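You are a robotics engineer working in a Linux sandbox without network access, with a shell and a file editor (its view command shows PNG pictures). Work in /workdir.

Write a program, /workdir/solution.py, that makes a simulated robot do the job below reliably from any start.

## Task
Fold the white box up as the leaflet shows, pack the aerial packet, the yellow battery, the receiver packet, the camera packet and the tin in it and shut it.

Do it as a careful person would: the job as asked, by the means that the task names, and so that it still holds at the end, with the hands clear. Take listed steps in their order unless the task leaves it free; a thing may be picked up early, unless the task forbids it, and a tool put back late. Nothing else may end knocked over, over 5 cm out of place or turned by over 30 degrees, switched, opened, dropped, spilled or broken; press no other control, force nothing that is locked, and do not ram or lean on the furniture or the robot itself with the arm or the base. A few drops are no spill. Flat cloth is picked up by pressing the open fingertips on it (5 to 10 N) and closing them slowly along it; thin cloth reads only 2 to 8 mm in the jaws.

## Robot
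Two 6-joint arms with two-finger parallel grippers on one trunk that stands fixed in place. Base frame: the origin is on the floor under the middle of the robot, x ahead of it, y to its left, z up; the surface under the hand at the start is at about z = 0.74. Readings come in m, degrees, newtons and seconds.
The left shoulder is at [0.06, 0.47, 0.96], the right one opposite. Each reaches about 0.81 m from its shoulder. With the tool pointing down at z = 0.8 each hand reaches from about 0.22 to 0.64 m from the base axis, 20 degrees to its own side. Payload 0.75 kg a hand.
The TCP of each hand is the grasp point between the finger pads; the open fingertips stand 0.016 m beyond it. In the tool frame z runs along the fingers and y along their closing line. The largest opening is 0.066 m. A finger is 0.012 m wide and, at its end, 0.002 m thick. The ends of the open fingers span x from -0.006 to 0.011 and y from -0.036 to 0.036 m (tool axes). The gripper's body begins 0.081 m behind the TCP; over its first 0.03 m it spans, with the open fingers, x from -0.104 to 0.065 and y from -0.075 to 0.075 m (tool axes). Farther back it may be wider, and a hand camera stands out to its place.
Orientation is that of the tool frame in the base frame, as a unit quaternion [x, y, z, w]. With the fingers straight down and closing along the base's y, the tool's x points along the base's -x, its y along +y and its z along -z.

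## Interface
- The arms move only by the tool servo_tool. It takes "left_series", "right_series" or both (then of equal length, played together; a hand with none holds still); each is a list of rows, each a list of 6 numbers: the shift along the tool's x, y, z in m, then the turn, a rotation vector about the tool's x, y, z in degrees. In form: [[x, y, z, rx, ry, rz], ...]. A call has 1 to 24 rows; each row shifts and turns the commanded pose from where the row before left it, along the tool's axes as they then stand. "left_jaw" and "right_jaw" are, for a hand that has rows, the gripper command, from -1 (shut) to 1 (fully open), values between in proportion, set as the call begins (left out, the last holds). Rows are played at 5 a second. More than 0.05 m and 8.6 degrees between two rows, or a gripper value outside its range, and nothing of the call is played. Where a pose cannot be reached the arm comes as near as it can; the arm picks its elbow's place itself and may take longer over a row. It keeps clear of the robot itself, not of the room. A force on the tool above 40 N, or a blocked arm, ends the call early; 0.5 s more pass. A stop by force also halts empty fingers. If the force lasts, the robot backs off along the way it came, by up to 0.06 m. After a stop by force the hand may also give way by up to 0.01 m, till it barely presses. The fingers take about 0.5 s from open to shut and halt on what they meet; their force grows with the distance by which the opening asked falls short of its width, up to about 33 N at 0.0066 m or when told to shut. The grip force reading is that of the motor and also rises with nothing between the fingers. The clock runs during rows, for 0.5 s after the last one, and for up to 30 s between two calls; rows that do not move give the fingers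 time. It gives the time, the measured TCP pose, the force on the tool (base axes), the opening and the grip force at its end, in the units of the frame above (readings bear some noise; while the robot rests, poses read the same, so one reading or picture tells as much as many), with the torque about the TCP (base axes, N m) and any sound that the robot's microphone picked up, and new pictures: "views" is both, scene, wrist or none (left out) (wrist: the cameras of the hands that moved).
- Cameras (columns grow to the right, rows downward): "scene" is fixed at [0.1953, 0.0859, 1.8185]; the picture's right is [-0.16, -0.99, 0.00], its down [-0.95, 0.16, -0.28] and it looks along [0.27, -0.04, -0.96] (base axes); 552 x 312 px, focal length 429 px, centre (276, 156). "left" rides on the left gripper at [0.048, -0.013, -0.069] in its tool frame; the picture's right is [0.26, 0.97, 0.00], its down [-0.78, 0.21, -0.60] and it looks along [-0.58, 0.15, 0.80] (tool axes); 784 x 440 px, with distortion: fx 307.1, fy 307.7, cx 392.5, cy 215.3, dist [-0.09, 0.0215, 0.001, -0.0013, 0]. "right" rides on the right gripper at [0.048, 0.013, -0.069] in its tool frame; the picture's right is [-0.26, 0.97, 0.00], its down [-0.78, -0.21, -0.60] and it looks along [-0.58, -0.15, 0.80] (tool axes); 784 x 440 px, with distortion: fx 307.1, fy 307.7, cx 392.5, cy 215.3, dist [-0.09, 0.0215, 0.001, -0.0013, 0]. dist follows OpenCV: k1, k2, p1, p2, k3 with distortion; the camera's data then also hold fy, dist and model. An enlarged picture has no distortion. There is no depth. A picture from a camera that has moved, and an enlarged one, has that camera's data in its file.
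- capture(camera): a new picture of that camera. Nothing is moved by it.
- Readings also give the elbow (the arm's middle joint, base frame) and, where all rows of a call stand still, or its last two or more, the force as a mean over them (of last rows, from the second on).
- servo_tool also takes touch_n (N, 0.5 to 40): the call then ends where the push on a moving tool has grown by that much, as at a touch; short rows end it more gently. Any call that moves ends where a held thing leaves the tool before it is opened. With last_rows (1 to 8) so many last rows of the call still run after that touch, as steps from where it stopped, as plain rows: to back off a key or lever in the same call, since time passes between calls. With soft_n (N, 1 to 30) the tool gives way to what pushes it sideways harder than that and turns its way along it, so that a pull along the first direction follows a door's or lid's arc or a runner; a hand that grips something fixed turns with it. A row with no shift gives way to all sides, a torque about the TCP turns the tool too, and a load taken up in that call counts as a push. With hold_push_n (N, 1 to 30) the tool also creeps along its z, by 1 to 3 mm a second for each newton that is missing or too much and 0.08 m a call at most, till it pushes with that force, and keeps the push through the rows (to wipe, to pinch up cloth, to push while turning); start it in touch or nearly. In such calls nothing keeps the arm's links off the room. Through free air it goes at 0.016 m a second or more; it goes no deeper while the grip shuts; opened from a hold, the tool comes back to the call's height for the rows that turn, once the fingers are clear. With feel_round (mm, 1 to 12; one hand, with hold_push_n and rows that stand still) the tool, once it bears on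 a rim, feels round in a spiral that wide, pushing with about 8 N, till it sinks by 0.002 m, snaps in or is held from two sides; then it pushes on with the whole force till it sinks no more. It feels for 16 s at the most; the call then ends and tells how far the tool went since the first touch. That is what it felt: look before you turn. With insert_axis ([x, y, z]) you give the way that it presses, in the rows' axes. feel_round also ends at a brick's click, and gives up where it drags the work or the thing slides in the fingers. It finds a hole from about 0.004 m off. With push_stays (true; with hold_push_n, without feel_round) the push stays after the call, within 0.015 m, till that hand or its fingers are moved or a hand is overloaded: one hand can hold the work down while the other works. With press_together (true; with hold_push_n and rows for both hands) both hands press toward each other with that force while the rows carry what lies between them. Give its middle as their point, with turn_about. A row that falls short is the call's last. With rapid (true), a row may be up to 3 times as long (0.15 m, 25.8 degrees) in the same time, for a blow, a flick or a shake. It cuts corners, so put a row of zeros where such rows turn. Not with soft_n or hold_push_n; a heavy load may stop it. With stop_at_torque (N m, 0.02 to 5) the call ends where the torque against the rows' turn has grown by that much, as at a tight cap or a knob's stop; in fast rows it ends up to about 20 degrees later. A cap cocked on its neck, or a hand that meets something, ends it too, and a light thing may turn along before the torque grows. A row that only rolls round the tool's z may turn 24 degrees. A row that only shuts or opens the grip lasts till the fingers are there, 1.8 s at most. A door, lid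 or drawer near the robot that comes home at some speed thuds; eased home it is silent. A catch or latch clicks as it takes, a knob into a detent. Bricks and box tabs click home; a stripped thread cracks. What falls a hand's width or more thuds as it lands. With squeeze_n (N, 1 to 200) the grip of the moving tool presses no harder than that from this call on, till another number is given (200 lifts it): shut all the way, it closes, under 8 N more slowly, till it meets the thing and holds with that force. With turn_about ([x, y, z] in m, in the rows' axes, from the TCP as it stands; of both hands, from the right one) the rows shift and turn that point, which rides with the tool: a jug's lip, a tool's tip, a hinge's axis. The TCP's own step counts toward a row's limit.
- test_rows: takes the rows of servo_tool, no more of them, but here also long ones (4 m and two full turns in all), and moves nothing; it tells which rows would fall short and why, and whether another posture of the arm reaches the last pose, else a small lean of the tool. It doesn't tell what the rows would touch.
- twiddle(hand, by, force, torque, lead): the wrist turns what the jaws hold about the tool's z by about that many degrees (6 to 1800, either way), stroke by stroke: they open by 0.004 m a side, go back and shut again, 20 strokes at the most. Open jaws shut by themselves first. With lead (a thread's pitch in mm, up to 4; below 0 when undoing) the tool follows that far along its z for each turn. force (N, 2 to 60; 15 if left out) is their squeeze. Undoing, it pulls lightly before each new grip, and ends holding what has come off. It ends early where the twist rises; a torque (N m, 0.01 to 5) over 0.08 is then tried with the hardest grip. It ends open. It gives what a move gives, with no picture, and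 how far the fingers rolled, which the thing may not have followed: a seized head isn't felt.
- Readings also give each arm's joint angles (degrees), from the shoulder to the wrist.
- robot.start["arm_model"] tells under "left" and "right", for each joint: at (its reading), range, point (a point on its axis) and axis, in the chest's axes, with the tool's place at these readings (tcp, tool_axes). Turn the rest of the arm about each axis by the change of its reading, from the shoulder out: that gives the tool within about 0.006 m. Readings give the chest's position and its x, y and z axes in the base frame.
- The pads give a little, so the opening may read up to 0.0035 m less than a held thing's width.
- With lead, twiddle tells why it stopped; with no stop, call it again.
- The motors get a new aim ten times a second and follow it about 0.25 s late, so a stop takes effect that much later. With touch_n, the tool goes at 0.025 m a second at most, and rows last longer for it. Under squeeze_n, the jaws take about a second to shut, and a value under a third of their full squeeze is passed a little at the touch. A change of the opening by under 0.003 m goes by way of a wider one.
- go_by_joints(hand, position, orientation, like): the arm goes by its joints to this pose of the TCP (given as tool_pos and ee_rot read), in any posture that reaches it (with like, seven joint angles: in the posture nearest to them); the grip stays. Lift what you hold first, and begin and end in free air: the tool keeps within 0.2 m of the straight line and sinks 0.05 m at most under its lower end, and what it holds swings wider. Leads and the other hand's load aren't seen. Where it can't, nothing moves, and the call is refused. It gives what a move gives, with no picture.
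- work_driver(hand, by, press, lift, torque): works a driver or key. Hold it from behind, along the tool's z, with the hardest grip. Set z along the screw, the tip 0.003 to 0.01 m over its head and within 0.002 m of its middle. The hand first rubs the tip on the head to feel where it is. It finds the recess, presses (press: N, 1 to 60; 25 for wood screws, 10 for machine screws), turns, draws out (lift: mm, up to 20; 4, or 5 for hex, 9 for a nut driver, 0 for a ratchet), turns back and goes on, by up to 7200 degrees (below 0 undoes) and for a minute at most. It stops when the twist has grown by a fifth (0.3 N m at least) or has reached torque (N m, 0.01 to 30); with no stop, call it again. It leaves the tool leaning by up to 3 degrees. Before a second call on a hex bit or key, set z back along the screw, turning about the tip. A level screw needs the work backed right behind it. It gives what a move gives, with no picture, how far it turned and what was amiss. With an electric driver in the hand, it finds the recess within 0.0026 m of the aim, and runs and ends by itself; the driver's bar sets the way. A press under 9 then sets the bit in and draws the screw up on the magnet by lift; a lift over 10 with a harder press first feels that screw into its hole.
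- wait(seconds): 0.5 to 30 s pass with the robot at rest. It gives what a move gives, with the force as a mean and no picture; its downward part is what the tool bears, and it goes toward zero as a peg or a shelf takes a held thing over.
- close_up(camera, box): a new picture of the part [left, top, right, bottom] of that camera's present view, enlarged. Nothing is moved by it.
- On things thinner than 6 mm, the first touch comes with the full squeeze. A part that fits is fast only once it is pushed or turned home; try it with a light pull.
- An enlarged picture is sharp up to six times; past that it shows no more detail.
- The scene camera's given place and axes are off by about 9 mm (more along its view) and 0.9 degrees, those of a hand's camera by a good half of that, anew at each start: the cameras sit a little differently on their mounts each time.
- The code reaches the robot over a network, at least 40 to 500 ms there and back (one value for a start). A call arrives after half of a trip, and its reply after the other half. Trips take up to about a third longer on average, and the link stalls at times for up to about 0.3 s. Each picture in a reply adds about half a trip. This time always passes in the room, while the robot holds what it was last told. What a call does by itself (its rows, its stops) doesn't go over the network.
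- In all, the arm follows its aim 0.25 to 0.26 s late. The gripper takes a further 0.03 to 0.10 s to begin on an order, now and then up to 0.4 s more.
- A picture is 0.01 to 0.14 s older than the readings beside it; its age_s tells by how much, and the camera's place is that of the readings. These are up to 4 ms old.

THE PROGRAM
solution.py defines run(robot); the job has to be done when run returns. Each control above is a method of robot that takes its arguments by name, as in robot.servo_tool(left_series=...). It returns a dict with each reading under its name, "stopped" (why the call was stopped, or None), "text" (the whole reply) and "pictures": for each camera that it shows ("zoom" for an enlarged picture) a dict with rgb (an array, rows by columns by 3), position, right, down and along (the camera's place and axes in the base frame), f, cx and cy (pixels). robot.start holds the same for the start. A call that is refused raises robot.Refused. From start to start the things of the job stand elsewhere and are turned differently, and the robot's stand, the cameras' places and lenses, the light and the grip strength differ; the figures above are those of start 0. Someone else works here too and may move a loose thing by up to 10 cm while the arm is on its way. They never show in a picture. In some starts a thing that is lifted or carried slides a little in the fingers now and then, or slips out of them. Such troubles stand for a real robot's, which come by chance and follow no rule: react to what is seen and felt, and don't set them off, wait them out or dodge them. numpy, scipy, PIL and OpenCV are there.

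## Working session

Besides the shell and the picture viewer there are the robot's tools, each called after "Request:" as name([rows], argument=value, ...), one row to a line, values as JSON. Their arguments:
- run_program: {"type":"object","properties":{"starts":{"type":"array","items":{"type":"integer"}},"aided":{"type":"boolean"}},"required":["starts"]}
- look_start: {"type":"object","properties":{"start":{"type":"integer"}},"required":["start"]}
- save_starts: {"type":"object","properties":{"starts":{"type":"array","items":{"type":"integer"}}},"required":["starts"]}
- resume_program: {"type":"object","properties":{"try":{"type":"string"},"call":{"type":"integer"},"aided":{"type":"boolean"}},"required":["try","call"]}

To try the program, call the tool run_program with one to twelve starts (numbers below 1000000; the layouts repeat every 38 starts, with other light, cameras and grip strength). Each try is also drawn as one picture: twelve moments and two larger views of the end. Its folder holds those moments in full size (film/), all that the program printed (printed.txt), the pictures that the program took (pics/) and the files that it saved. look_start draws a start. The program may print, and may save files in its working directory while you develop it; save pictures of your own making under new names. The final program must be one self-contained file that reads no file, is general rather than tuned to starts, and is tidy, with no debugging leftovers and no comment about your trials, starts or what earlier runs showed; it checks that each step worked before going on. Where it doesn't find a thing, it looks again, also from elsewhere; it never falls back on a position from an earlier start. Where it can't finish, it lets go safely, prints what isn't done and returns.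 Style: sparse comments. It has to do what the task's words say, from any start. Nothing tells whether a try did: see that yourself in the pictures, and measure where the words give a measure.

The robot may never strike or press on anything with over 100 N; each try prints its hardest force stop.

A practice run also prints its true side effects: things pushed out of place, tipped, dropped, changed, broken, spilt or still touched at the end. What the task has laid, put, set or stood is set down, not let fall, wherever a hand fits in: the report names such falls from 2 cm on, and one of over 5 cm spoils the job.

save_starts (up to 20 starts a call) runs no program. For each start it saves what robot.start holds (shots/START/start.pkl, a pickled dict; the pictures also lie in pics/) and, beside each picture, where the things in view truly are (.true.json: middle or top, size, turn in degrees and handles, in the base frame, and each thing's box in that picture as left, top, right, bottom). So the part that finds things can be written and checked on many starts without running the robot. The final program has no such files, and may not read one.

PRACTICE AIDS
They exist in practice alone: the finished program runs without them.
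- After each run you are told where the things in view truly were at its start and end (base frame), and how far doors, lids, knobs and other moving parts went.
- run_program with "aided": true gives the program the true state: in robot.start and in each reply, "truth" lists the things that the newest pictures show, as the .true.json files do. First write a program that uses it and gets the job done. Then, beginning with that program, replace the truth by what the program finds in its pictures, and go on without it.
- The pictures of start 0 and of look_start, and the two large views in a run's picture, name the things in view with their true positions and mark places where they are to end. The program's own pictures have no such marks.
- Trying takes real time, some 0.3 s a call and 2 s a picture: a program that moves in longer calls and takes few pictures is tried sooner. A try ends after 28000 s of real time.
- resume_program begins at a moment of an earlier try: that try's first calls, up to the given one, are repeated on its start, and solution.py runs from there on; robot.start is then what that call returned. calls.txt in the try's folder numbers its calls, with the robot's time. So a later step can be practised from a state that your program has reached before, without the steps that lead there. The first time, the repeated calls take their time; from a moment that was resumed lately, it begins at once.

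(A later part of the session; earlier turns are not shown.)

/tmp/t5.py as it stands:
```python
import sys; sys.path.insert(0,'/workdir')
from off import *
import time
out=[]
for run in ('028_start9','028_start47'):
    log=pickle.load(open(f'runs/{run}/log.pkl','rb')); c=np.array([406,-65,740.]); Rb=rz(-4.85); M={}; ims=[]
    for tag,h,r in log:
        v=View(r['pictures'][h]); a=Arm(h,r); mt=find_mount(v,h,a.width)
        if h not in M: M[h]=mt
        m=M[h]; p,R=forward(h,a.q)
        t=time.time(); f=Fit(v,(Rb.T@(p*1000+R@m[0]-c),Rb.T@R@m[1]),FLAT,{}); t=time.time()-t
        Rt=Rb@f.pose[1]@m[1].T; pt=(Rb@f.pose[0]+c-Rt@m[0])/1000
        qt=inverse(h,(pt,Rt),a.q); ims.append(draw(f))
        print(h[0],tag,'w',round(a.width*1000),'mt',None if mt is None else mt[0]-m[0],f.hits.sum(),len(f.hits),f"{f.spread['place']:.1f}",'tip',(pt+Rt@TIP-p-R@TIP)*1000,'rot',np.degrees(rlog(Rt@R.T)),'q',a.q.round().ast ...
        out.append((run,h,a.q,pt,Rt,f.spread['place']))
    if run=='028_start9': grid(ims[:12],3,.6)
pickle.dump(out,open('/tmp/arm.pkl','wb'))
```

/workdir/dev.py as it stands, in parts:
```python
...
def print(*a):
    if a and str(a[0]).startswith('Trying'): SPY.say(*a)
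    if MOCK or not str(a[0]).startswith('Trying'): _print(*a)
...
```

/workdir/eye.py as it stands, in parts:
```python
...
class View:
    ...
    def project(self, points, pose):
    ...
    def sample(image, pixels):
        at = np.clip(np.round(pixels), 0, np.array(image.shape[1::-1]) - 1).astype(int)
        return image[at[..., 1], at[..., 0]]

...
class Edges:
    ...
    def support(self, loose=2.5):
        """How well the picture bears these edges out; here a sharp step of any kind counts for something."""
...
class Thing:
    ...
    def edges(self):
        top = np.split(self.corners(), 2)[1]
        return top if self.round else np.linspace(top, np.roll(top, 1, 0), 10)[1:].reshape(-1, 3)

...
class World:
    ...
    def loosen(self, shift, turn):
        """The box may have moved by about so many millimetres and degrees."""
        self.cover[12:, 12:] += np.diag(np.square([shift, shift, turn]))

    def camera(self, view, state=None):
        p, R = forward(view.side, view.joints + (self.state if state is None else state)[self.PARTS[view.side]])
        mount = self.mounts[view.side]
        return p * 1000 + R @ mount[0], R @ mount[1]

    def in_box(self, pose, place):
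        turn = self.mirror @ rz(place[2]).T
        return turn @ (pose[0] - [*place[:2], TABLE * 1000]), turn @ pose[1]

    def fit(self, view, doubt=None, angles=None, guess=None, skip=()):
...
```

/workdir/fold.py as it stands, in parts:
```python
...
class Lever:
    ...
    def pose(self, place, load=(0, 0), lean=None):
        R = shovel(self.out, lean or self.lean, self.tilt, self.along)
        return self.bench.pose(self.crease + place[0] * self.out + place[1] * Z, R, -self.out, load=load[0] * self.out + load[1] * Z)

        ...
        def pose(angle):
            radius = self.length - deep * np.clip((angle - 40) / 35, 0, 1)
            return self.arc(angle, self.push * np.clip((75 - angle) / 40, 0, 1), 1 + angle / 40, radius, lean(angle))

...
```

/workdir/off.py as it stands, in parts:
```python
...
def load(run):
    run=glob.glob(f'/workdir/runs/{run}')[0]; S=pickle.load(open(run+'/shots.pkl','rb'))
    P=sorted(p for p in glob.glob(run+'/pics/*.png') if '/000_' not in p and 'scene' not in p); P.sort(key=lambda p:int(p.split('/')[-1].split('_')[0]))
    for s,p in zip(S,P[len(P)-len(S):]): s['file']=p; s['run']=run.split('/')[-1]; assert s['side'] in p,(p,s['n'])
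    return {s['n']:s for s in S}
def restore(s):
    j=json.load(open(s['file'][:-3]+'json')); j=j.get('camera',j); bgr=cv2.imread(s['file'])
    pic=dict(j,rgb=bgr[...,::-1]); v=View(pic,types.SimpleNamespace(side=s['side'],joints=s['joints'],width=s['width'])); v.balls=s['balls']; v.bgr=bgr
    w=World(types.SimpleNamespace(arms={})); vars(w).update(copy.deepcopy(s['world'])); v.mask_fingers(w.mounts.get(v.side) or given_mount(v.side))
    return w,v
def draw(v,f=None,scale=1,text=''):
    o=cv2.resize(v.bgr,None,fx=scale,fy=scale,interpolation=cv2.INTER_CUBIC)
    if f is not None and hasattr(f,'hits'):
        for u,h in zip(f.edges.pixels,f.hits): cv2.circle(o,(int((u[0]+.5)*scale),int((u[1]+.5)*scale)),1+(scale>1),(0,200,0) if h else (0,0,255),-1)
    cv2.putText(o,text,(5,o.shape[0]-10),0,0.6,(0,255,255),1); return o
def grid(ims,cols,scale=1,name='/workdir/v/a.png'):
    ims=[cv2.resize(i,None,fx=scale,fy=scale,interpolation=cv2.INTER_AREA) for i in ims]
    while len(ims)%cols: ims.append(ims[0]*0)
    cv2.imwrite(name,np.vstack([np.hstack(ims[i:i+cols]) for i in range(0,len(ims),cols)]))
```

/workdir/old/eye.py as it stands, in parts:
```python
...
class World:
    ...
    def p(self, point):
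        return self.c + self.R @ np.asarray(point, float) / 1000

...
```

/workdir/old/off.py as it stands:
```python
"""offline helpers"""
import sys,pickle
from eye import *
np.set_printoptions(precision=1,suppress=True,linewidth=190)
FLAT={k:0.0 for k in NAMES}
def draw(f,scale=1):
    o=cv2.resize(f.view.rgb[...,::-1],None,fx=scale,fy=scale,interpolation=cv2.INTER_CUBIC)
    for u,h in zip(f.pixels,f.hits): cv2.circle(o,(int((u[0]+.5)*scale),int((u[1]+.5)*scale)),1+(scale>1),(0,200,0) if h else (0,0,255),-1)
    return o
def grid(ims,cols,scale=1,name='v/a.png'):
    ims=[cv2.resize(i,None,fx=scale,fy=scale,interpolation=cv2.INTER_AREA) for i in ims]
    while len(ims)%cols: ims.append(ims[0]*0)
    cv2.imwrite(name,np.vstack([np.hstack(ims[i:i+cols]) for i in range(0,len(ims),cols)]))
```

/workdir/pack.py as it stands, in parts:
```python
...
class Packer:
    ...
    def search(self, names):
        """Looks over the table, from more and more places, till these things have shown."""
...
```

```bash
cd /workdir; python3 - <<'E'
import re,glob,numpy as np,collections
D=collections.defaultdict(list)
for run in sorted(glob.glob('runs/06[2]*')+glob.glob('runs/058*')):
    stage='';caller=''
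    for l in open(run+'/log.txt'):
        if '==' in l: stage=l.split('==')[1].split('t=')[0].strip()[:14]
        m=re.search(r'shot [lr] (\S+)',l)
        if m: caller=m.group(1).split('/')[0 if 'top_view' in m.group(1) else -1]+'/'+m.group(1).split('/')[-1]
        m=re.search(r'accept ([\d.]+) (\d+) place .* err \[(.*?)\]',l)
        if m:
            e=np.array(m.group(3).split(),float); D[stage,caller].append((float(m.group(1)),int(m.group(2)),np.hypot(*e[:2])))
            if np.hypot(*e[:2])>9 and 'find' not in stage: print(run[5:],stage,l.strip()[:130])
for k,v in D.items():
    v=np.array(v); print(k,len(v),'share',np.percentile(v[:,0],[0,10,50]).round(2),'count',np.percentile(v[:,1],[0,50]),'err',np.percentile(v[:,2],[50,100]).round(1))
E
```

```text
058_start10 fold the wings 522   accept 0.57 80 place [413.2 -69.3   1.5] err [-8.8 -2.3 -0.5] FW=-1(0)
058_start10 shut the lid 972   accept 0.57 86 place [396.7 -72.1  -3.3] err [-10.3  -2.1  -0.3] back=89 lid=90(95) flap=88(85)
058_start13 fold the wings 418   accept 0.57 130 place [402.8 -55.1   0.8] err [ 3.8 15.9 -0.2]
058_start13 fold the wings 430   accept 0.57 131 place [399.8 -66.5   0.1] err [ 2.8 13.5 -0.9]
058_start13 fold the wings 441   accept 0.37 51 place [399.1 -69.    0.1] err [ 2.1 11.  -0.9] FW=-0(0)
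058_start2 fold the sides 204   accept 0.86 137 place [399.5 -68.4  -1.1] err [0.5 9.6 0.9] FS=0(0)
058_start2 lock the front 730   accept 0.48 95 place [398.2 -89.5   5.6] err [ 2.2 25.5  0.6] front=42(54) rim=45(27) inner=51(75)
058_start2 lock the front 744   accept 0.59 133 place [401.3 -81.5   2.5] err [ 2.3 16.5  0.5]
058_start2 lock the front 757   accept 0.60 129 place [402.8 -76.3   1.6] err [ 2.8 10.7  0.6]
058_start2 lock the front 828   accept 0.32 79 place [ 394.5 -116.1   51.7] err [1.5 9.9 1.7] front=55(54) rim=45(34) inner=51(76)
058_start5 lock the front 533   accept 0.56 141 place [398.7 -69.9  -0.3] err [  0.7 -10.9  -0.3]
058_start7 turn the ears  231   accept 0.72 116 place [403.7 -72.9   1.1] err [-8.3 -3.9  0.1]
058_start7 turn the ears  252   accept 0.74 176 place [404.2 -74.6   0.6] err [-8.8 -3.6 -0.4]
058_start7 lock the front 351   accept 1.00 44 place [399.7 -68.    0.7] err [-9.3 -3.  -0.3] front=0(0) rim=0(-0) inner=0(0)
058_start7 lock the front 366   accept 1.00 46 place [401.  -68.4   0.9] err [-9.  -3.4 -0.1] front=1(1) rim=1(-1) inner=-2(-1)
058_start7 lock the front 379   accept 1.00 44 place [401.4 -68.4   1. ] err [-8.6 -3.4 -0. ] front=1(1) rim=1(-1) inner=-2(-0)
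058_start7 shut the lid 928   accept 0.55 81 place [398.2 -66.6  -3.2] err [-10.8  -2.6  -0.2] back=89 lid=89(95) flap=88(85)
058_start8 fold the sides 160   accept 0.77 199 place [398.  -65.6  -1.1] err [11.   5.4  0.9]
058_start8 fold the sides 169   accept 0.97 127 place [399.4 -65.6  -1.2] err [11.4  5.4  0.8] FS=1(0)
058_start8 fold the sides 186   accept 0.95 126 place [397.8 -66.9  -2.3] err [11.8  6.1  0.7] FS=5(4)
058_start8 fold the sides 207   accept 0.80 123 place [397.6 -67.6  -2.7] err [11.6  5.4  0.3] FS=83(83)
058_start8 fold the sides 214   accept 0.93 123 place [398.2 -68.6  -2.9] err [12.2  4.4  0.1] NS=0(0)
058_start8 fold the sides 229   accept 0.91 128 place [399.2 -67.4  -2.3] err [11.2  4.6  0.7] NS=-0(0)
058_start8 fold the sides 244   accept 0.93 126 place [400.5 -66.5  -1.4] err [11.5  3.5  0.6] NS=-0(0)
058_start8 fold the sides 260   accept 0.93 124 place [401.4 -66.5  -1.2] err [11.4  3.5 -0.2] NS=3(4)
058_start8 fold the sides 279   accept 0.70 141 place [402.6 -64.6  -0.5] err [11.6  5.4  0.5] NS=83(84)
058_start8 turn the ears  292   accept 0.68 106 place [404.4 -65.4  -0.5] err [12.4  5.6  0.5]
058_start8 turn the ears  307   accept 0.72 127 place [403.  -65.7  -0.6] err [11.   5.3  0.4] FS=82(82) FFE=87(87)
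058_start8 turn the ears  313   accept 0.68 154 place [403.  -66.4  -0.8] err [11.   4.6  0.2]
058_start8 turn the ears  329   accept 0.56 134 place [403.9 -65.1  -0.2] err [10.9  5.9  0.8] NS=84(85) NFE=91(91)
058_start8 turn the ears  342   accept 0.59 72 place [406.1 -62.7  -0.2] err [11.1  5.3  0.8]
058_start8 turn the ears  357   accept 0.63 102 place [406.4 -62.7   0.1] err [10.4  4.3  0.1] FS=81(81) FBE=89(89)
058_start8 turn the ears  363   accept 0.55 114 place [406.5 -62.6   0.1] err [10.5  4.4  0.1]
058_start8 turn the ears  378   accept 0.53 121 place [408.4 -61.9  -0.1] err [11.4  5.1  0.9] NS=82(83) NBE=89(89)
058_start8 lock the front 393   accept 1.00 45 place [410.  -62.9  -0.3] err [11.   5.1  0.7] front=1(0) rim=-0(-0) inner=-0(0)
058_start8 lock the front 410   accept 0.96 45 place [409.6 -61.9  -0.1] err [10.6  5.1 -0.1] front=1(0) rim=9(10) inner=-0(-2)
058_start8 lock the front 436   accept 0.57 166 place [413.7 -58.4   0.9] err [8.7 4.6 0.9] front=58(53) rim=26(35) inner=2(2)
058_start8 lock the front 493   accept 0.43 76 place [417.5 -53.6   2.2] err [10.5  6.4  0.2]
058_start8 fold the wings 510   accept 0.57 152 place [407.2 -66.7   1. ] err [10.2  7.3  1. ]
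058_start8 fold the wings 520   accept 0.60 79 place [408.7 -68.5   1.5] err [11.7  4.5  1.5] FW=4(0)
058_start8 fold the wings 535   accept 0.58 74 place [409.8 -68.5   2.1] err [11.8  4.5  1.1] FW=3(0)
058_start8 fold the wings 554   accept 0.60 77 place [411.  -67.9   2.6] err [13.   5.1  0.6] FW=2(0)
058_start8 fold the wings 573   accept 0.65 86 place [412.  -67.3   3.2] err [13.   4.7  1.2] FW=7(4)
058_start8 fold the wings 595   accept 0.63 118 place [410.5 -66.9   2.8] err [11.5  5.1  0.8] FW=92(93)
058_start8 fold the wings 603   accept 0.54 61 place [410.1 -67.4   2.7] err [11.1  4.6  0.7] NW=1(0)
058_start8 fold the wings 619   accept 0.52 59 place [409.5 -69.    2. ] err [11.5  5.   1. ] NW=2(0)
058_start8 fold the wings 637   accept 0.45 54 place [408.2 -69.6   0.9] err [13.2  5.4  0.9] NW=6(6)
058_start8 fold the wings 659   accept 0.70 84 place [406.4 -69.9   0.6] err [11.4  5.1  0.6] NW=90(90)
058_start8 fold the flap  672   accept 0.76 41 place [406.3 -68.9   0.4] err [10.3  4.1  0.4] flap=0(0)
058_start8 fold the flap  689   accept 0.75 40 place [405.5 -69.6   0.3] err [10.5  4.4  0.3] flap=0(0)
058_start8 fold the flap  709   accept 0.76 41 place [403.7 -71.4  -0.5] err [11.7  4.6  0.5] flap=6(6)
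058_start8 fold the flap  728   accept 0.68 144 place [403.7 -70.9  -0.5] err [11.7  5.1  0.5] flap=53(54)
058_start8 pack the thing 762   accept 0.50 57 place [403.2 -69.6  -0.8] err [10.2  4.4  0.2]
058_start8 pack the thing 790   accept 0.61 106 place [405.  -68.8  -0.5] err [12.   5.2  0.5]
058_start8 pack the thing 1009   accept 0.62 57 place [401.2 -68.3  -1. ] err [11.2  5.7  1. ]
058_start8 pack the thing 1053   accept 0.50 81 place [401.  -69.1  -0.7] err [13.   4.9  0.3]
058_start8 pack the thing 1103   accept 0.71 95 place [405.9 -69.   -0.1] err [12.9  5.   0.9]
058_start8 pack the thing 1106   accept 0.60 137 place [404.9 -66.8  -0.4] err [11.9  7.2  0.6]
058_start8 pack the thing 1109   accept 0.56 102 place [406.2 -66.8  -0.3] err [13.2  7.2  0.7]
058_start8 shut the lid 1120   accept 0.82 46 place [405.8 -68.3  -0.4] err [11.8  5.7  0.6]
058_start8 shut the lid 1148   accept 0.47 87 place [409.3 -69.7  -0.9] err [10.3  7.3  1.1] back=27(26) lid=36(37) flap=54(53)
058_start8 shut the lid 1179   accept 0.58 81 place [408.7 -66.9  -2.4] err [7.7 6.1 0.6] back=89 lid=90(95) flap=88(85)
062_start14 fold the sides 172   accept 0.90 141 place [398.8 -71.4  -0.8] err [-9.2 -0.4  0.2] NS=0(0)
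062_start14 turn the ears  250   accept 0.85 160 place [404.9 -71.9   2.6] err [-9.1  0.1 -0.4]
062_start14 turn the ears  354   accept 0.60 140 place [408.1 -65.5   1.2] err [-8.9 -1.5  0.2] NS=83(84) NBE=89(89)
062_start14 lock the front 370   accept 1.00 44 place [407.9 -65.    1.4] err [-9.1 -1.   0.4] front=0(0) rim=0(-0) inner=0(0)
062_start14 lock the front 385   accept 0.85 45 place [408.2 -65.3   1.4] err [-9.8 -1.3  0.4] front=0(1) rim=2(-1) inner=-1(-1)
062_start14 lock the front 401   accept 0.82 45 place [407.8 -65.4   1.6] err [-10.2  -1.4  -0.4] front=1(1) rim=13(15) inner=1(-1)
062_start14 fold the wings 476   accept 0.49 65 place [414.  -61.3   4.2] err [-9.  -1.3  0.2] FW=4(3)
062_start14 fold the wings 497   accept 0.62 117 place [414.9 -59.5   5. ] err [-9.1 -0.5 -0. ] FW=95(96)
062_start14 pack the thing 659   accept 0.52 56 place [405.7 -67.   -1.2] err [-9.3 -1.  -0.2]
062_start14 pack the thing 715   accept 0.51 52 place [405.6 -65.5  -1.6] err [-9.4  0.5 -0.6]
062_start2 fold the sides 216   accept 0.83 138 place [403.5 -68.1  -0. ] err [0.5 9.9 1. ] FS=0(0)
062_start2 fold the sides 231   accept 0.86 137 place [401.9 -69.6  -0.9] err [0.9 9.4 1.1] FS=0(0)
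062_start2 fold the sides 247   accept 0.83 132 place [400.4 -70.6  -1.7] err [0.4 9.4 1.3] FS=8(8)
062_start2 lock the front 567   accept 0.96 45 place [411.2 -64.1   3.1] err [-1.8  8.9  1.1] front=-0(1) rim=3(-1) inner=-3(-0)
062_start2 fold the wings 660   accept 0.61 138 place [410.  -65.6   2.6] err [1.  9.4 0.6]
062_start2 fold the wings 672   accept 0.58 77 place [407.8 -65.9   2.4] err [-1.2  9.1  0.4] FW=-2(0)
062_start2 fold the wings 687   accept 0.49 64 place [407.7 -65.8   2.8] err [-2.3  9.2  0.8] FW=-1(1)
062_start2 fold the wings 721   accept 0.63 115 place [413.3 -62.8   4.2] err [ 0.3 10.2  1.2] FW=93(94)
062_start2 fold the wings 737   accept 0.55 123 place [411.6 -51.1   2.7] err [ 1.6 22.9  0.7]
062_start2 fold the wings 750   accept 0.59 136 place [403.2 -66.4   0.8] err [ 0.2 20.6  0.8]
062_start2 fold the wings 761   accept 0.46 58 place [402.8 -66.3   0.8] err [ 0.8 20.7  0.8] NW=0(0)
062_start2 fold the wings 780   accept 0.34 46 place [402.  -66.3  -0.1] err [ 2.  23.7  0.9] NW=2(0)
062_start2 fold the wings 798   accept 0.47 64 place [400.6 -77.   -0.5] err [ 1.6 13.   1.5] NW=6(0)
062_start2 fold the wings 813   accept 0.51 69 place [400.  -80.   -0.7] err [ 1.  11.   1.3] NW=3(0)
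062_start2 fold the wings 829   accept 0.52 72 place [399.7 -79.8  -0.8] err [ 0.7 10.2  1.2] NW=2(1)
062_start2 fold the wings 849   accept 0.49 68 place [399.8 -80.2  -1. ] err [ 0.8 10.8  1. ] NW=8(7)
062_start2 fold the wings 872   accept 0.72 102 place [400.  -80.7  -1. ] err [ 1.  10.3  1. ] NW=92(92)
062_start2 fold the flap  888   accept 0.60 150 place [400.2 -67.5  -0.5] err [0.2 9.5 1.5]
062_start2 fold the flap  899   accept 0.85 39 place [399.8 -68.   -0.5] err [-0.2  9.   1.5] flap=1(0)
062_start2 fold the flap  916   accept 0.89 40 place [398.7 -68.6  -0.9] err [-0.3  9.4  1.1] flap=1(0)
062_start2 fold the flap  933   accept 0.93 38 place [396.5 -70.4  -1.5] err [-0.5  9.6  1.5] flap=1(0)
062_start2 fold the flap  989   accept 0.91 39 place [393.9 -72.8  -2.7] err [-0.1  9.2  1.3] flap=6(5)
062_start2 fold the flap  1009   accept 0.70 144 place [394.6 -72.4  -2.9] err [ 1.6 10.6  1.1] flap=52(53)
062_start2 pack the thing 1039   accept 0.42 55 place [395.9 -71.5  -3. ] err [0.9 9.5 1. ]
062_start2 pack the thing 1096   accept 0.50 57 place [392.5 -71.4  -3. ] err [1.5 9.6 1. ]
062_start2 pack the thing 1124   accept 0.43 74 place [390.9 -69.8  -2.8] err [1.9 9.2 1.2]
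062_start2 pack the thing 1151   accept 0.55 92 place [393.1 -69.5  -2.3] err [ 1.1 10.5  1.7]
062_start2 pack the thing 1154   accept 0.64 127 place [393.1 -70.3  -2.3] err [1.1 9.7 1.7]
062_start2 pack the thing 1157   accept 0.62 106 place [393.  -70.4  -2.2] err [1.  9.6 1.8]
062_start2 shut the lid 1170   accept 0.85 47 place [392.5 -70.3  -2.5] err [0.5 9.7 1.5]
062_start2 shut the lid 1198   accept 0.50 83 place [394.6 -72.3  -3.2] err [ 0.6 10.7  0.8] back=24(26) lid=40(36) flap=49(52)
062_start2 shut the lid 1229   accept 0.51 79 place [393.1 -70.1  -4.4] err [-2.9  8.9  0.6] back=89 lid=89(94) flap=88(86)
062_start22 shut the lid 852   accept 0.47 103 place [400.4 -53.4  -2.9] err [-0.6 20.6 -0.9] back=-1 lid=18(23) flap=48(54)
062_start22 shut the lid 870   accept 0.49 98 place [400.9 -50.   -3.1] err [-0.1 24.  -1.1] back=7 lid=7(23) flap=49(54)
062_start22 shut the lid 887   accept 0.49 100 place [401.7 -44.2  -3.4] err [ 0.7 29.8 -1.4] back=8 lid=3(21) flap=49(53)
('find the blank', 'wide_view/wide_view') 48 share [0.67 0.7  0.76] count [161.  213.5] err [ 9.1 24.1]
('find the blank', 'calibrate/calibrate') 336 share [0.51 0.64 0.78] count [ 96. 161.] err [ 7.2 21.4]
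('fold the sides', 'station/top_view') 43 share [0.64 0.7  0.79] count [166. 191.] err [ 4.1 12.3]
('fold the sides', 'look/look') 128 share [0.49 0.79 0.88] count [ 74. 137.] err [ 4.3 13.3]
('fold the sides', 'survey/top_view') 48 share [0.61 0.69 0.82] count [ 99. 141.] err [ 4.4 12.8]
('turn the ears ', 'look/look') 96 share [0.41 0.5  0.64] count [ 67.  109.5] err [ 4.5 13.6]
('turn the ears ', 'survey/top_view') 96 share [0.46 0.53 0.62] count [ 96.  130.5] err [ 4.5 12.5]
('lock the front', 'look/look') 75 share [0.81 0.85 1.  ] count [43. 46.] err [ 4.7 12.1]
('lock the front', 'survey/top_view') 46 share [0.4  0.46 0.51] count [68. 92.] err [ 4.7 25.6]
('fold the wings', 'look/look') 94 share [0.34 0.42 0.54] count [41. 68.] err [ 4.9 23.8]
('fold the wings', 'survey/top_view') 40 share [0.54 0.6  0.64] count [ 75. 102.] err [ 3.9 12.6]
('fold the wings', 'station/top_view') 28 share [0.5  0.54 0.58] count [123.  142.5] err [ 5.8 23. ]
('fold the flap ', 'look/look') 74 share [0.74 0.75 0.78] count [38.  43.5] err [ 4.5 12.6]
('fold the flap ', 'survey/top_view') 21 share [0.65 0.68 0.7 ] count [137. 146.] err [ 4.  12.8]
('pack the thing', 'close_look/close_look') 122 share [0.39 0.47 0.58] count [37.  88.5] err [ 4.8 15. ]
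('pack the thing', 'attempt/top_view') 20 share [0.57 0.6  0.64] count [117.  133.5] err [ 4.4 13.9]
('shut the lid', 'look/look') 20 share [0.8  0.82 0.86] count [44. 51.] err [ 4.  13.1]
('shut the lid', 'survey/top_view') 43 share [0.43 0.48 0.58] count [71. 87.] err [ 4.9 29.8]
('lock the front', 'station/top_view') 11 share [0.56 0.59 0.62] count [129. 151.] err [ 4.3 16.7]
('lock the front', 'wide_view/wide_view') 1 share [0.45 0.45 0.45] count [119. 119.] err [8.2 8.2]
('lock the front', 'insist/top_view') 1 share [0.32 0.32 0.32] count [79. 79.] err [10. 10.]
('turn the ears ', 'station/top_view') 17 share [0.68 0.69 0.77] count [171. 186.] err [2.5 8.5]
('pack the thing', 'station/top_view') 2 share [0.52 0.53 0.57] count [137.  149.5] err [5.6 6.9]
('fold the flap ', 'station/top_view') 2 share [0.6 0.6 0.6] count [150. 157.] err [6.2 9.5]
('shut the lid', 'wide_view/wide_view') 2 share [0.36 0.36 0.37] count [72.  85.5] err [4.7 7.1]
('shut the lid', 'measure/top_view') 2 share [0.57 0.58 0.6 ] count [119. 131.] err [4.4 5.5]
```

```bash
cd /workdir; cat off.py; cat t5.py; cat mont.py; cat ed.py
```

```text
"""offline helpers"""
import sys,pickle,glob,json,types,copy,time
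from main import *
np.set_printoptions(precision=1,suppress=True,linewidth=190)
def load(run):
    run=glob.glob(f'/workdir/runs/{run}')[0]; S=pickle.load(open(run+'/shots.pkl','rb'))
    P=sorted(p for p in glob.glob(run+'/pics/*.png') if '/000_' not in p and 'scene' not in p); P.sort(key=lambda p:int(p.split('/')[-1].split('_')[0]))
    for s,p in zip(S,P[len(P)-len(S):]): s['file']=p; s['run']=run.split('/')[-1]; assert s['side'] in p,(p,s['n'])
    return {s['n']:s for s in S}
def restore(s):
    j=json.load(open(s['file'][:-3]+'json')); j=j.get('camera',j); bgr=cv2.imread(s['file'])
    pic=dict(j,rgb=bgr[...,::-1]); v=View(pic,types.SimpleNamespace(side=s['side'],joints=s['joints'],width=s['width'])); v.balls=s['balls']; v.bgr=bgr
    w=World(types.SimpleNamespace(arms={})); vars(w).update(copy.deepcopy(s['world'])); v.mask_fingers(w.mounts.get(v.side) or given_mount(v.side))
    return w,v
def draw(v,f=None,scale=1,text=''):
    o=cv2.resize(v.bgr,None,fx=scale,fy=scale,interpolation=cv2.INTER_CUBIC)
    if f is not None and hasattr(f,'hits'):
        for u,h in zip(f.edges.pixels,f.hits): cv2.circle(o,(int((u[0]+.5)*scale),int((u[1]+.5)*scale)),1+(scale>1),(0,200,0) if h else (0,0,255),-1)
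    cv2.putText(o,text,(5,o.shape[0]-10),0,0.6,(0,255,255),1); return o
def grid(ims,cols,scale=1,name='/workdir/v/a.png'):
    ims=[cv2.resize(i,None,fx=scale,fy=scale,interpolation=cv2.INTER_AREA) for i in ims]
    while len(ims)%cols: ims.append(ims[0]*0)
    cv2.imwrite(name,np.vstack([np.hstack(ims[i:i+cols]) for i in range(0,len(ims),cols)]))
# offline statistics of scans over runs: python3 t5.py RUN...
from off import *
import collections, multiprocessing
def short(k): return ''.join(w[0] for w in k.split()).upper() if ' ' in k else k
def job(run):
    S=load(run); out=[]
    for n,s in S.items():
        if 'options' not in s: continue
        w,v=restore(s); sv='survey' in s['caller']; w.loosen(*((1,.3) if sv else (1,.3)))
        f=w.scan(v,s['options']); T=s['angles']
        out.append((run,n,sv,f.share,f.count,{k:(f.angles[k],T[k]) for k in s['options'][0] if k in T}))
    return out
if __name__=='__main__':
    runs=[r.split('/')[-1] for a in sys.argv[1:] if a[0]!='-' for r in sorted(glob.glob('runs/'+a))]
    R=sum(multiprocessing.Pool(2).map(job,runs),[]); E=collections.defaultdict(list); Sh=collections.defaultdict(list)
    for run,n,sv,share,count,A in R:
        for k,(a,t) in A.items():
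            key=(k.split()[-1],'survey' if sv else 'look'); E[key].append(a-t); Sh[key].append(share)
        if share<0.36 or any(abs(a-t)>(5 if sv else 2) for a,t in A.values()):
            if '-q' not in sys.argv: print(run,n,f'{share:.2f} {count}',' '.join(f'{short(k)}={a:.0f}({t:.0f})' for k,(a,t) in A.items()))
    for k in sorted(E): e=np.array(E[k]); print(k,len(e),f'med {np.median(e):.1f} mad {np.median(abs(e-np.median(e))):.1f} p90 {np.percentile(abs(e),90):.1f} share {np.median(Sh[k]):.2f} min {min(Sh[k]):.2f}')
import sys,cv2,numpy as np
def mont(files,cols,out,scale=1.0,labels=None):
    ims=[cv2.imread(f) if isinstance(f,str) else f for f in files]
    ims=[cv2.resize(i,None,fx=scale,fy=scale,interpolation=cv2.INTER_AREA if scale<1 else cv2.INTER_CUBIC) for i in ims]
    h=max(i.shape[0] for i in ims);w=max(i.shape[1] for i in ims)
    rows=(len(ims)+cols-1)//cols
    M=np.zeros((rows*h,cols*w,3),np.uint8)
    for k,i in enumerate(ims):
        i=i.copy()
        l=labels[k] if labels else (files[k][-28:] if isinstance(files[k],str) else str(k))
        cv2.putText(i,l,(3,14),0,0.45,(0,255,255),1)
        M[k//cols*h:k//cols*h+i.shape[0],k%cols*w:k%cols*w+i.shape[1]]=i
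    cv2.imwrite(out,M)
if __name__=='__main__':
    mont(sys.argv[4:],int(sys.argv[2]),sys.argv[1],float(sys.argv[3]))
def sub(f,a,b):
    s=open('/workdir/'+f).read(); assert s.count(a)==1,(f,s.count(a),a); open('/workdir/'+f,'w').write(s.replace(a,b))
def between(f,a,b,new):
    s=open('/workdir/'+f).read(); assert s.count(a)==1,(f,s.count(a),a); i=s.index(a); j=len(s) if b is None else s.index(b,i); open('/workdir/'+f,'w').write(s[:i]+new+s[j:])
```

```bash
cd /workdir; cat > t9.py <<'E'
from off import *
ims=[]
for run,n,lo in (('062_start2',737,(3,1)),('062_start2',750,(3,1)),('062_start22',852,(3,1)),('058_start13',418,(3,1))):
    S=load(run); s=S[n]; w,v=restore(s); w.loosen(*lo)
    print(run,n,'prior',w.place,'sd',np.sqrt(np.diag(w.cover))[12:],'true',s['box'])
    f=w.fit(v); print('  fit',f.share.round(2),f.count,w.place+f.change[12:15],round(f.edges.support(1.5),1))
    ims.append(draw(v,f,text=f'{run} {n}'))
    for dy in (-24,-12,12,24):
        g=w.fit(v,guess=w.in_box(w.camera(v),w.place+[0,dy,0])); print('  ',dy,g.share.round(2),g.count,w.place+g.change[12:15],round(g.edges.support(1.5),1))
grid(ims,2)
E
python3 t9.py
```

```text
062_start2 737 prior [398. -67.   0.] sd [7.9 7.8 1.9] true [410. -74.   2.]
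  fit 0.55 123 [411.7 -51.1   2.7] 66.7
   -24 0.55 123 [411.6 -51.1   2.7] 67.0
   -12 0.55 123 [411.6 -51.1   2.7] 67.0
   12 0.55 123 [411.6 -51.1   2.7] 67.0
   24 0.55 123 [411.6 -51.1   2.7] 66.9
062_start2 750 prior [398. -67.   0.] sd [8.1 8.  1.7] true [403. -87.   0.]
  fit 0.59 136 [403.2 -66.4   0.8] 76.1
   -24 0.6 137 [403.2 -66.4   0.8] 76.0
   -12 0.6 137 [403.2 -66.4   0.8] 76.0
   12 0.59 136 [403.2 -66.4   0.8] 76.1
   24 0.59 136 [403.2 -66.4   0.8] 76.1
062_start22 852 prior [396.9 -61.   -0.9] sd [6.  5.9 2.3] true [401. -74.  -2.]
  fit 0.31 57 [399.8 -61.5  -1.1] 15.0
   -24 0.51 94 [399.8 -80.1  -0.5] 44.0
   -12 0.51 94 [399.8 -80.1  -0.5] 43.9
   12 0.28 59 [400.4 -52.8  -1.4] 2.7
   24 0.28 59 [400.4 -52.8  -1.4] 2.7
058_start13 418 prior [398. -67.   0.] sd [7.5 7.4 1.8] true [399. -71.   1.]
  fit 0.57 130 [402.8 -55.1   0.8] 73.5
   -24 0.57 130 [402.8 -55.1   0.8] 73.5
   -12 0.57 130 [402.8 -55.1   0.8] 73.5
   12 0.57 130 [402.8 -55.1   0.8] 73.5
   24 0.57 130 [402.8 -55.1   0.8] 73.5
```

View /workdir/v/a.png

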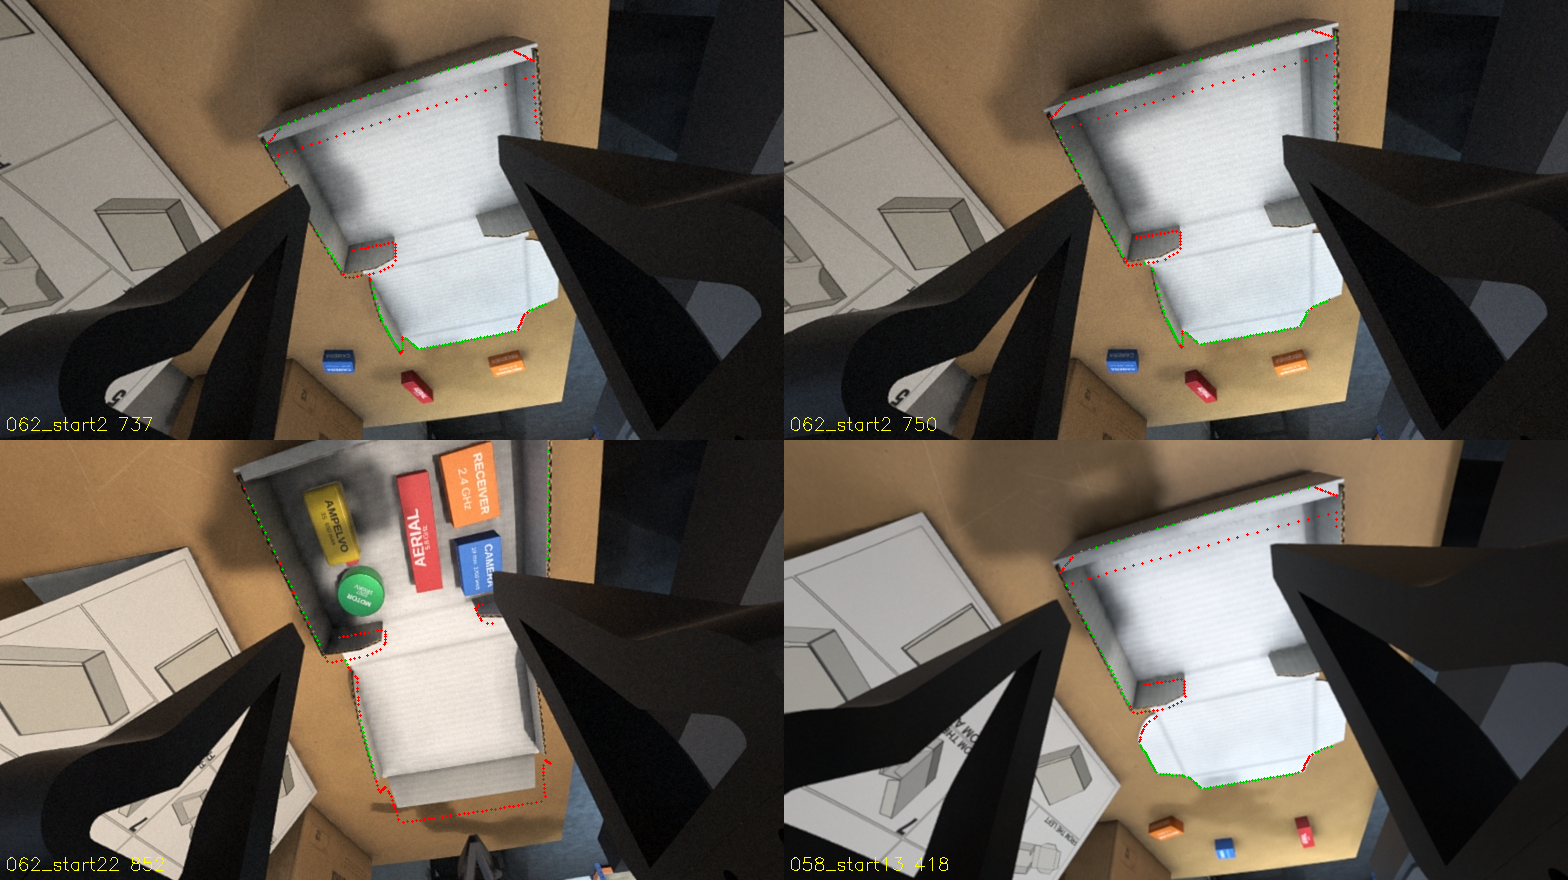

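```bash
cd /workdir; cat > t9.py <<'E'
from off import *
np.set_printoptions(precision=2,suppress=True,linewidth=200)
for run in sorted(glob.glob('runs/06[2]*')+glob.glob('runs/058*')):
    S=load(run[5:])
    c=[s for s in S.values() if s['side']=='right' and s['world']['angles']['front']>84 and s['world']['angles']['back']<5 and s['caller'][-1]=='top_view' and 'check' in s['caller']]
    if not c: continue
    s=c[0]; w,v=restore(s); pose=w.in_box(w.camera(v),w.place)
    def at(y,z):
        uv=v.project(np.array([(x,y,z) for x in range(-60,61,10)],float),pose); p=v.sample(v.soft,uv)+6; return np.median(np.log(p[:,0]/p[:,2])),np.median(p[:,2])
    print(run[5:],pose[0].round(),' '.join('%s %.2f/%.0f'%(k,*at(*yz)) for k,yz in (('floor',(-40,3)),('rim',(-79,51)),('face',(-83,25)),('table',(-95,0)))),'tint %.2f'%w.tints['right'].sum())
E
python3 t9.py
```

```text
058_start10 [  0. -91. 263.] floor 0.54/64 rim -0.06/133 face -0.01/111 table 0.39/64 tint 0.51
058_start11 [  2. -90. 261.] floor 0.39/102 rim -0.08/225 face 0.14/71 table 0.38/86 tint 0.48
058_start12 [  1. -91. 260.] floor 0.75/79 rim 0.12/194 face 0.19/103 table 0.60/80 tint 0.68
058_start13 [  0. -90. 261.] floor 0.44/93 rim -0.06/158 face 0.31/32 table 0.37/67 tint 0.49
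058_start3 [  1. -90. 261.] floor 0.65/100 rim 0.02/218 face 0.14/79 table 0.45/78 tint 0.57
058_start6 [  1. -90. 261.] floor 0.31/84 rim 0.03/147 face 0.21/59 table 0.53/59 tint 0.60
058_start7 [  1. -90. 261.] floor 0.34/103 rim 0.12/161 face 0.18/98 table 0.59/79 tint 0.68
058_start8 [  1. -91. 261.] floor 0.28/98 rim -0.02/154 face 0.30/42 table 0.43/61 tint 0.52
062_start14 [  0. -91. 263.] floor 0.69/86 rim 0.04/192 face 0.20/66 table 0.48/69 tint 0.59
062_start16 [  1. -90. 261.] floor 0.29/90 rim -0.07/162 face 0.24/40 table 0.34/50 tint 0.48
062_start19 [  0. -90. 262.] floor 0.68/105 rim -0.05/125 face 0.16/62 table 0.40/57 tint 0.52
062_start2 [  2. -92. 263.] floor 0.14/111 rim -0.02/195 face -0.00/171 table 0.41/73 tint 0.53
062_start21 [  0. -90. 261.] floor 0.18/63 rim 0.08/130 face 0.12/68 table 0.54/44 tint 0.61
062_start22 [  1. -90. 261.] floor 0.87/68 rim 0.08/176 face 0.46/39 table 0.56/77 tint 0.62
062_start23 [  2. -90. 261.] floor 0.49/70 rim 0.10/150 face 0.35/49 table 0.57/59 tint 0.65
062_start25 [  1. -91. 261.] floor 0.38/97 rim 0.07/197 face 0.26/65 table 0.49/77 tint 0.61
062_start26 [  1. -90. 263.] floor 0.61/90 rim 0.10/188 face 0.42/59 table 0.55/78 tint 0.63
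062_start35 [  1. -90. 260.] floor 0.11/86 rim -0.03/142 face 0.12/63 table 0.39/58 tint 0.52
062_start5 [  1. -90. 260.] floor 0.97/75 rim 0.12/166 face 0.23/66 table 0.59/58 tint 0.67
```

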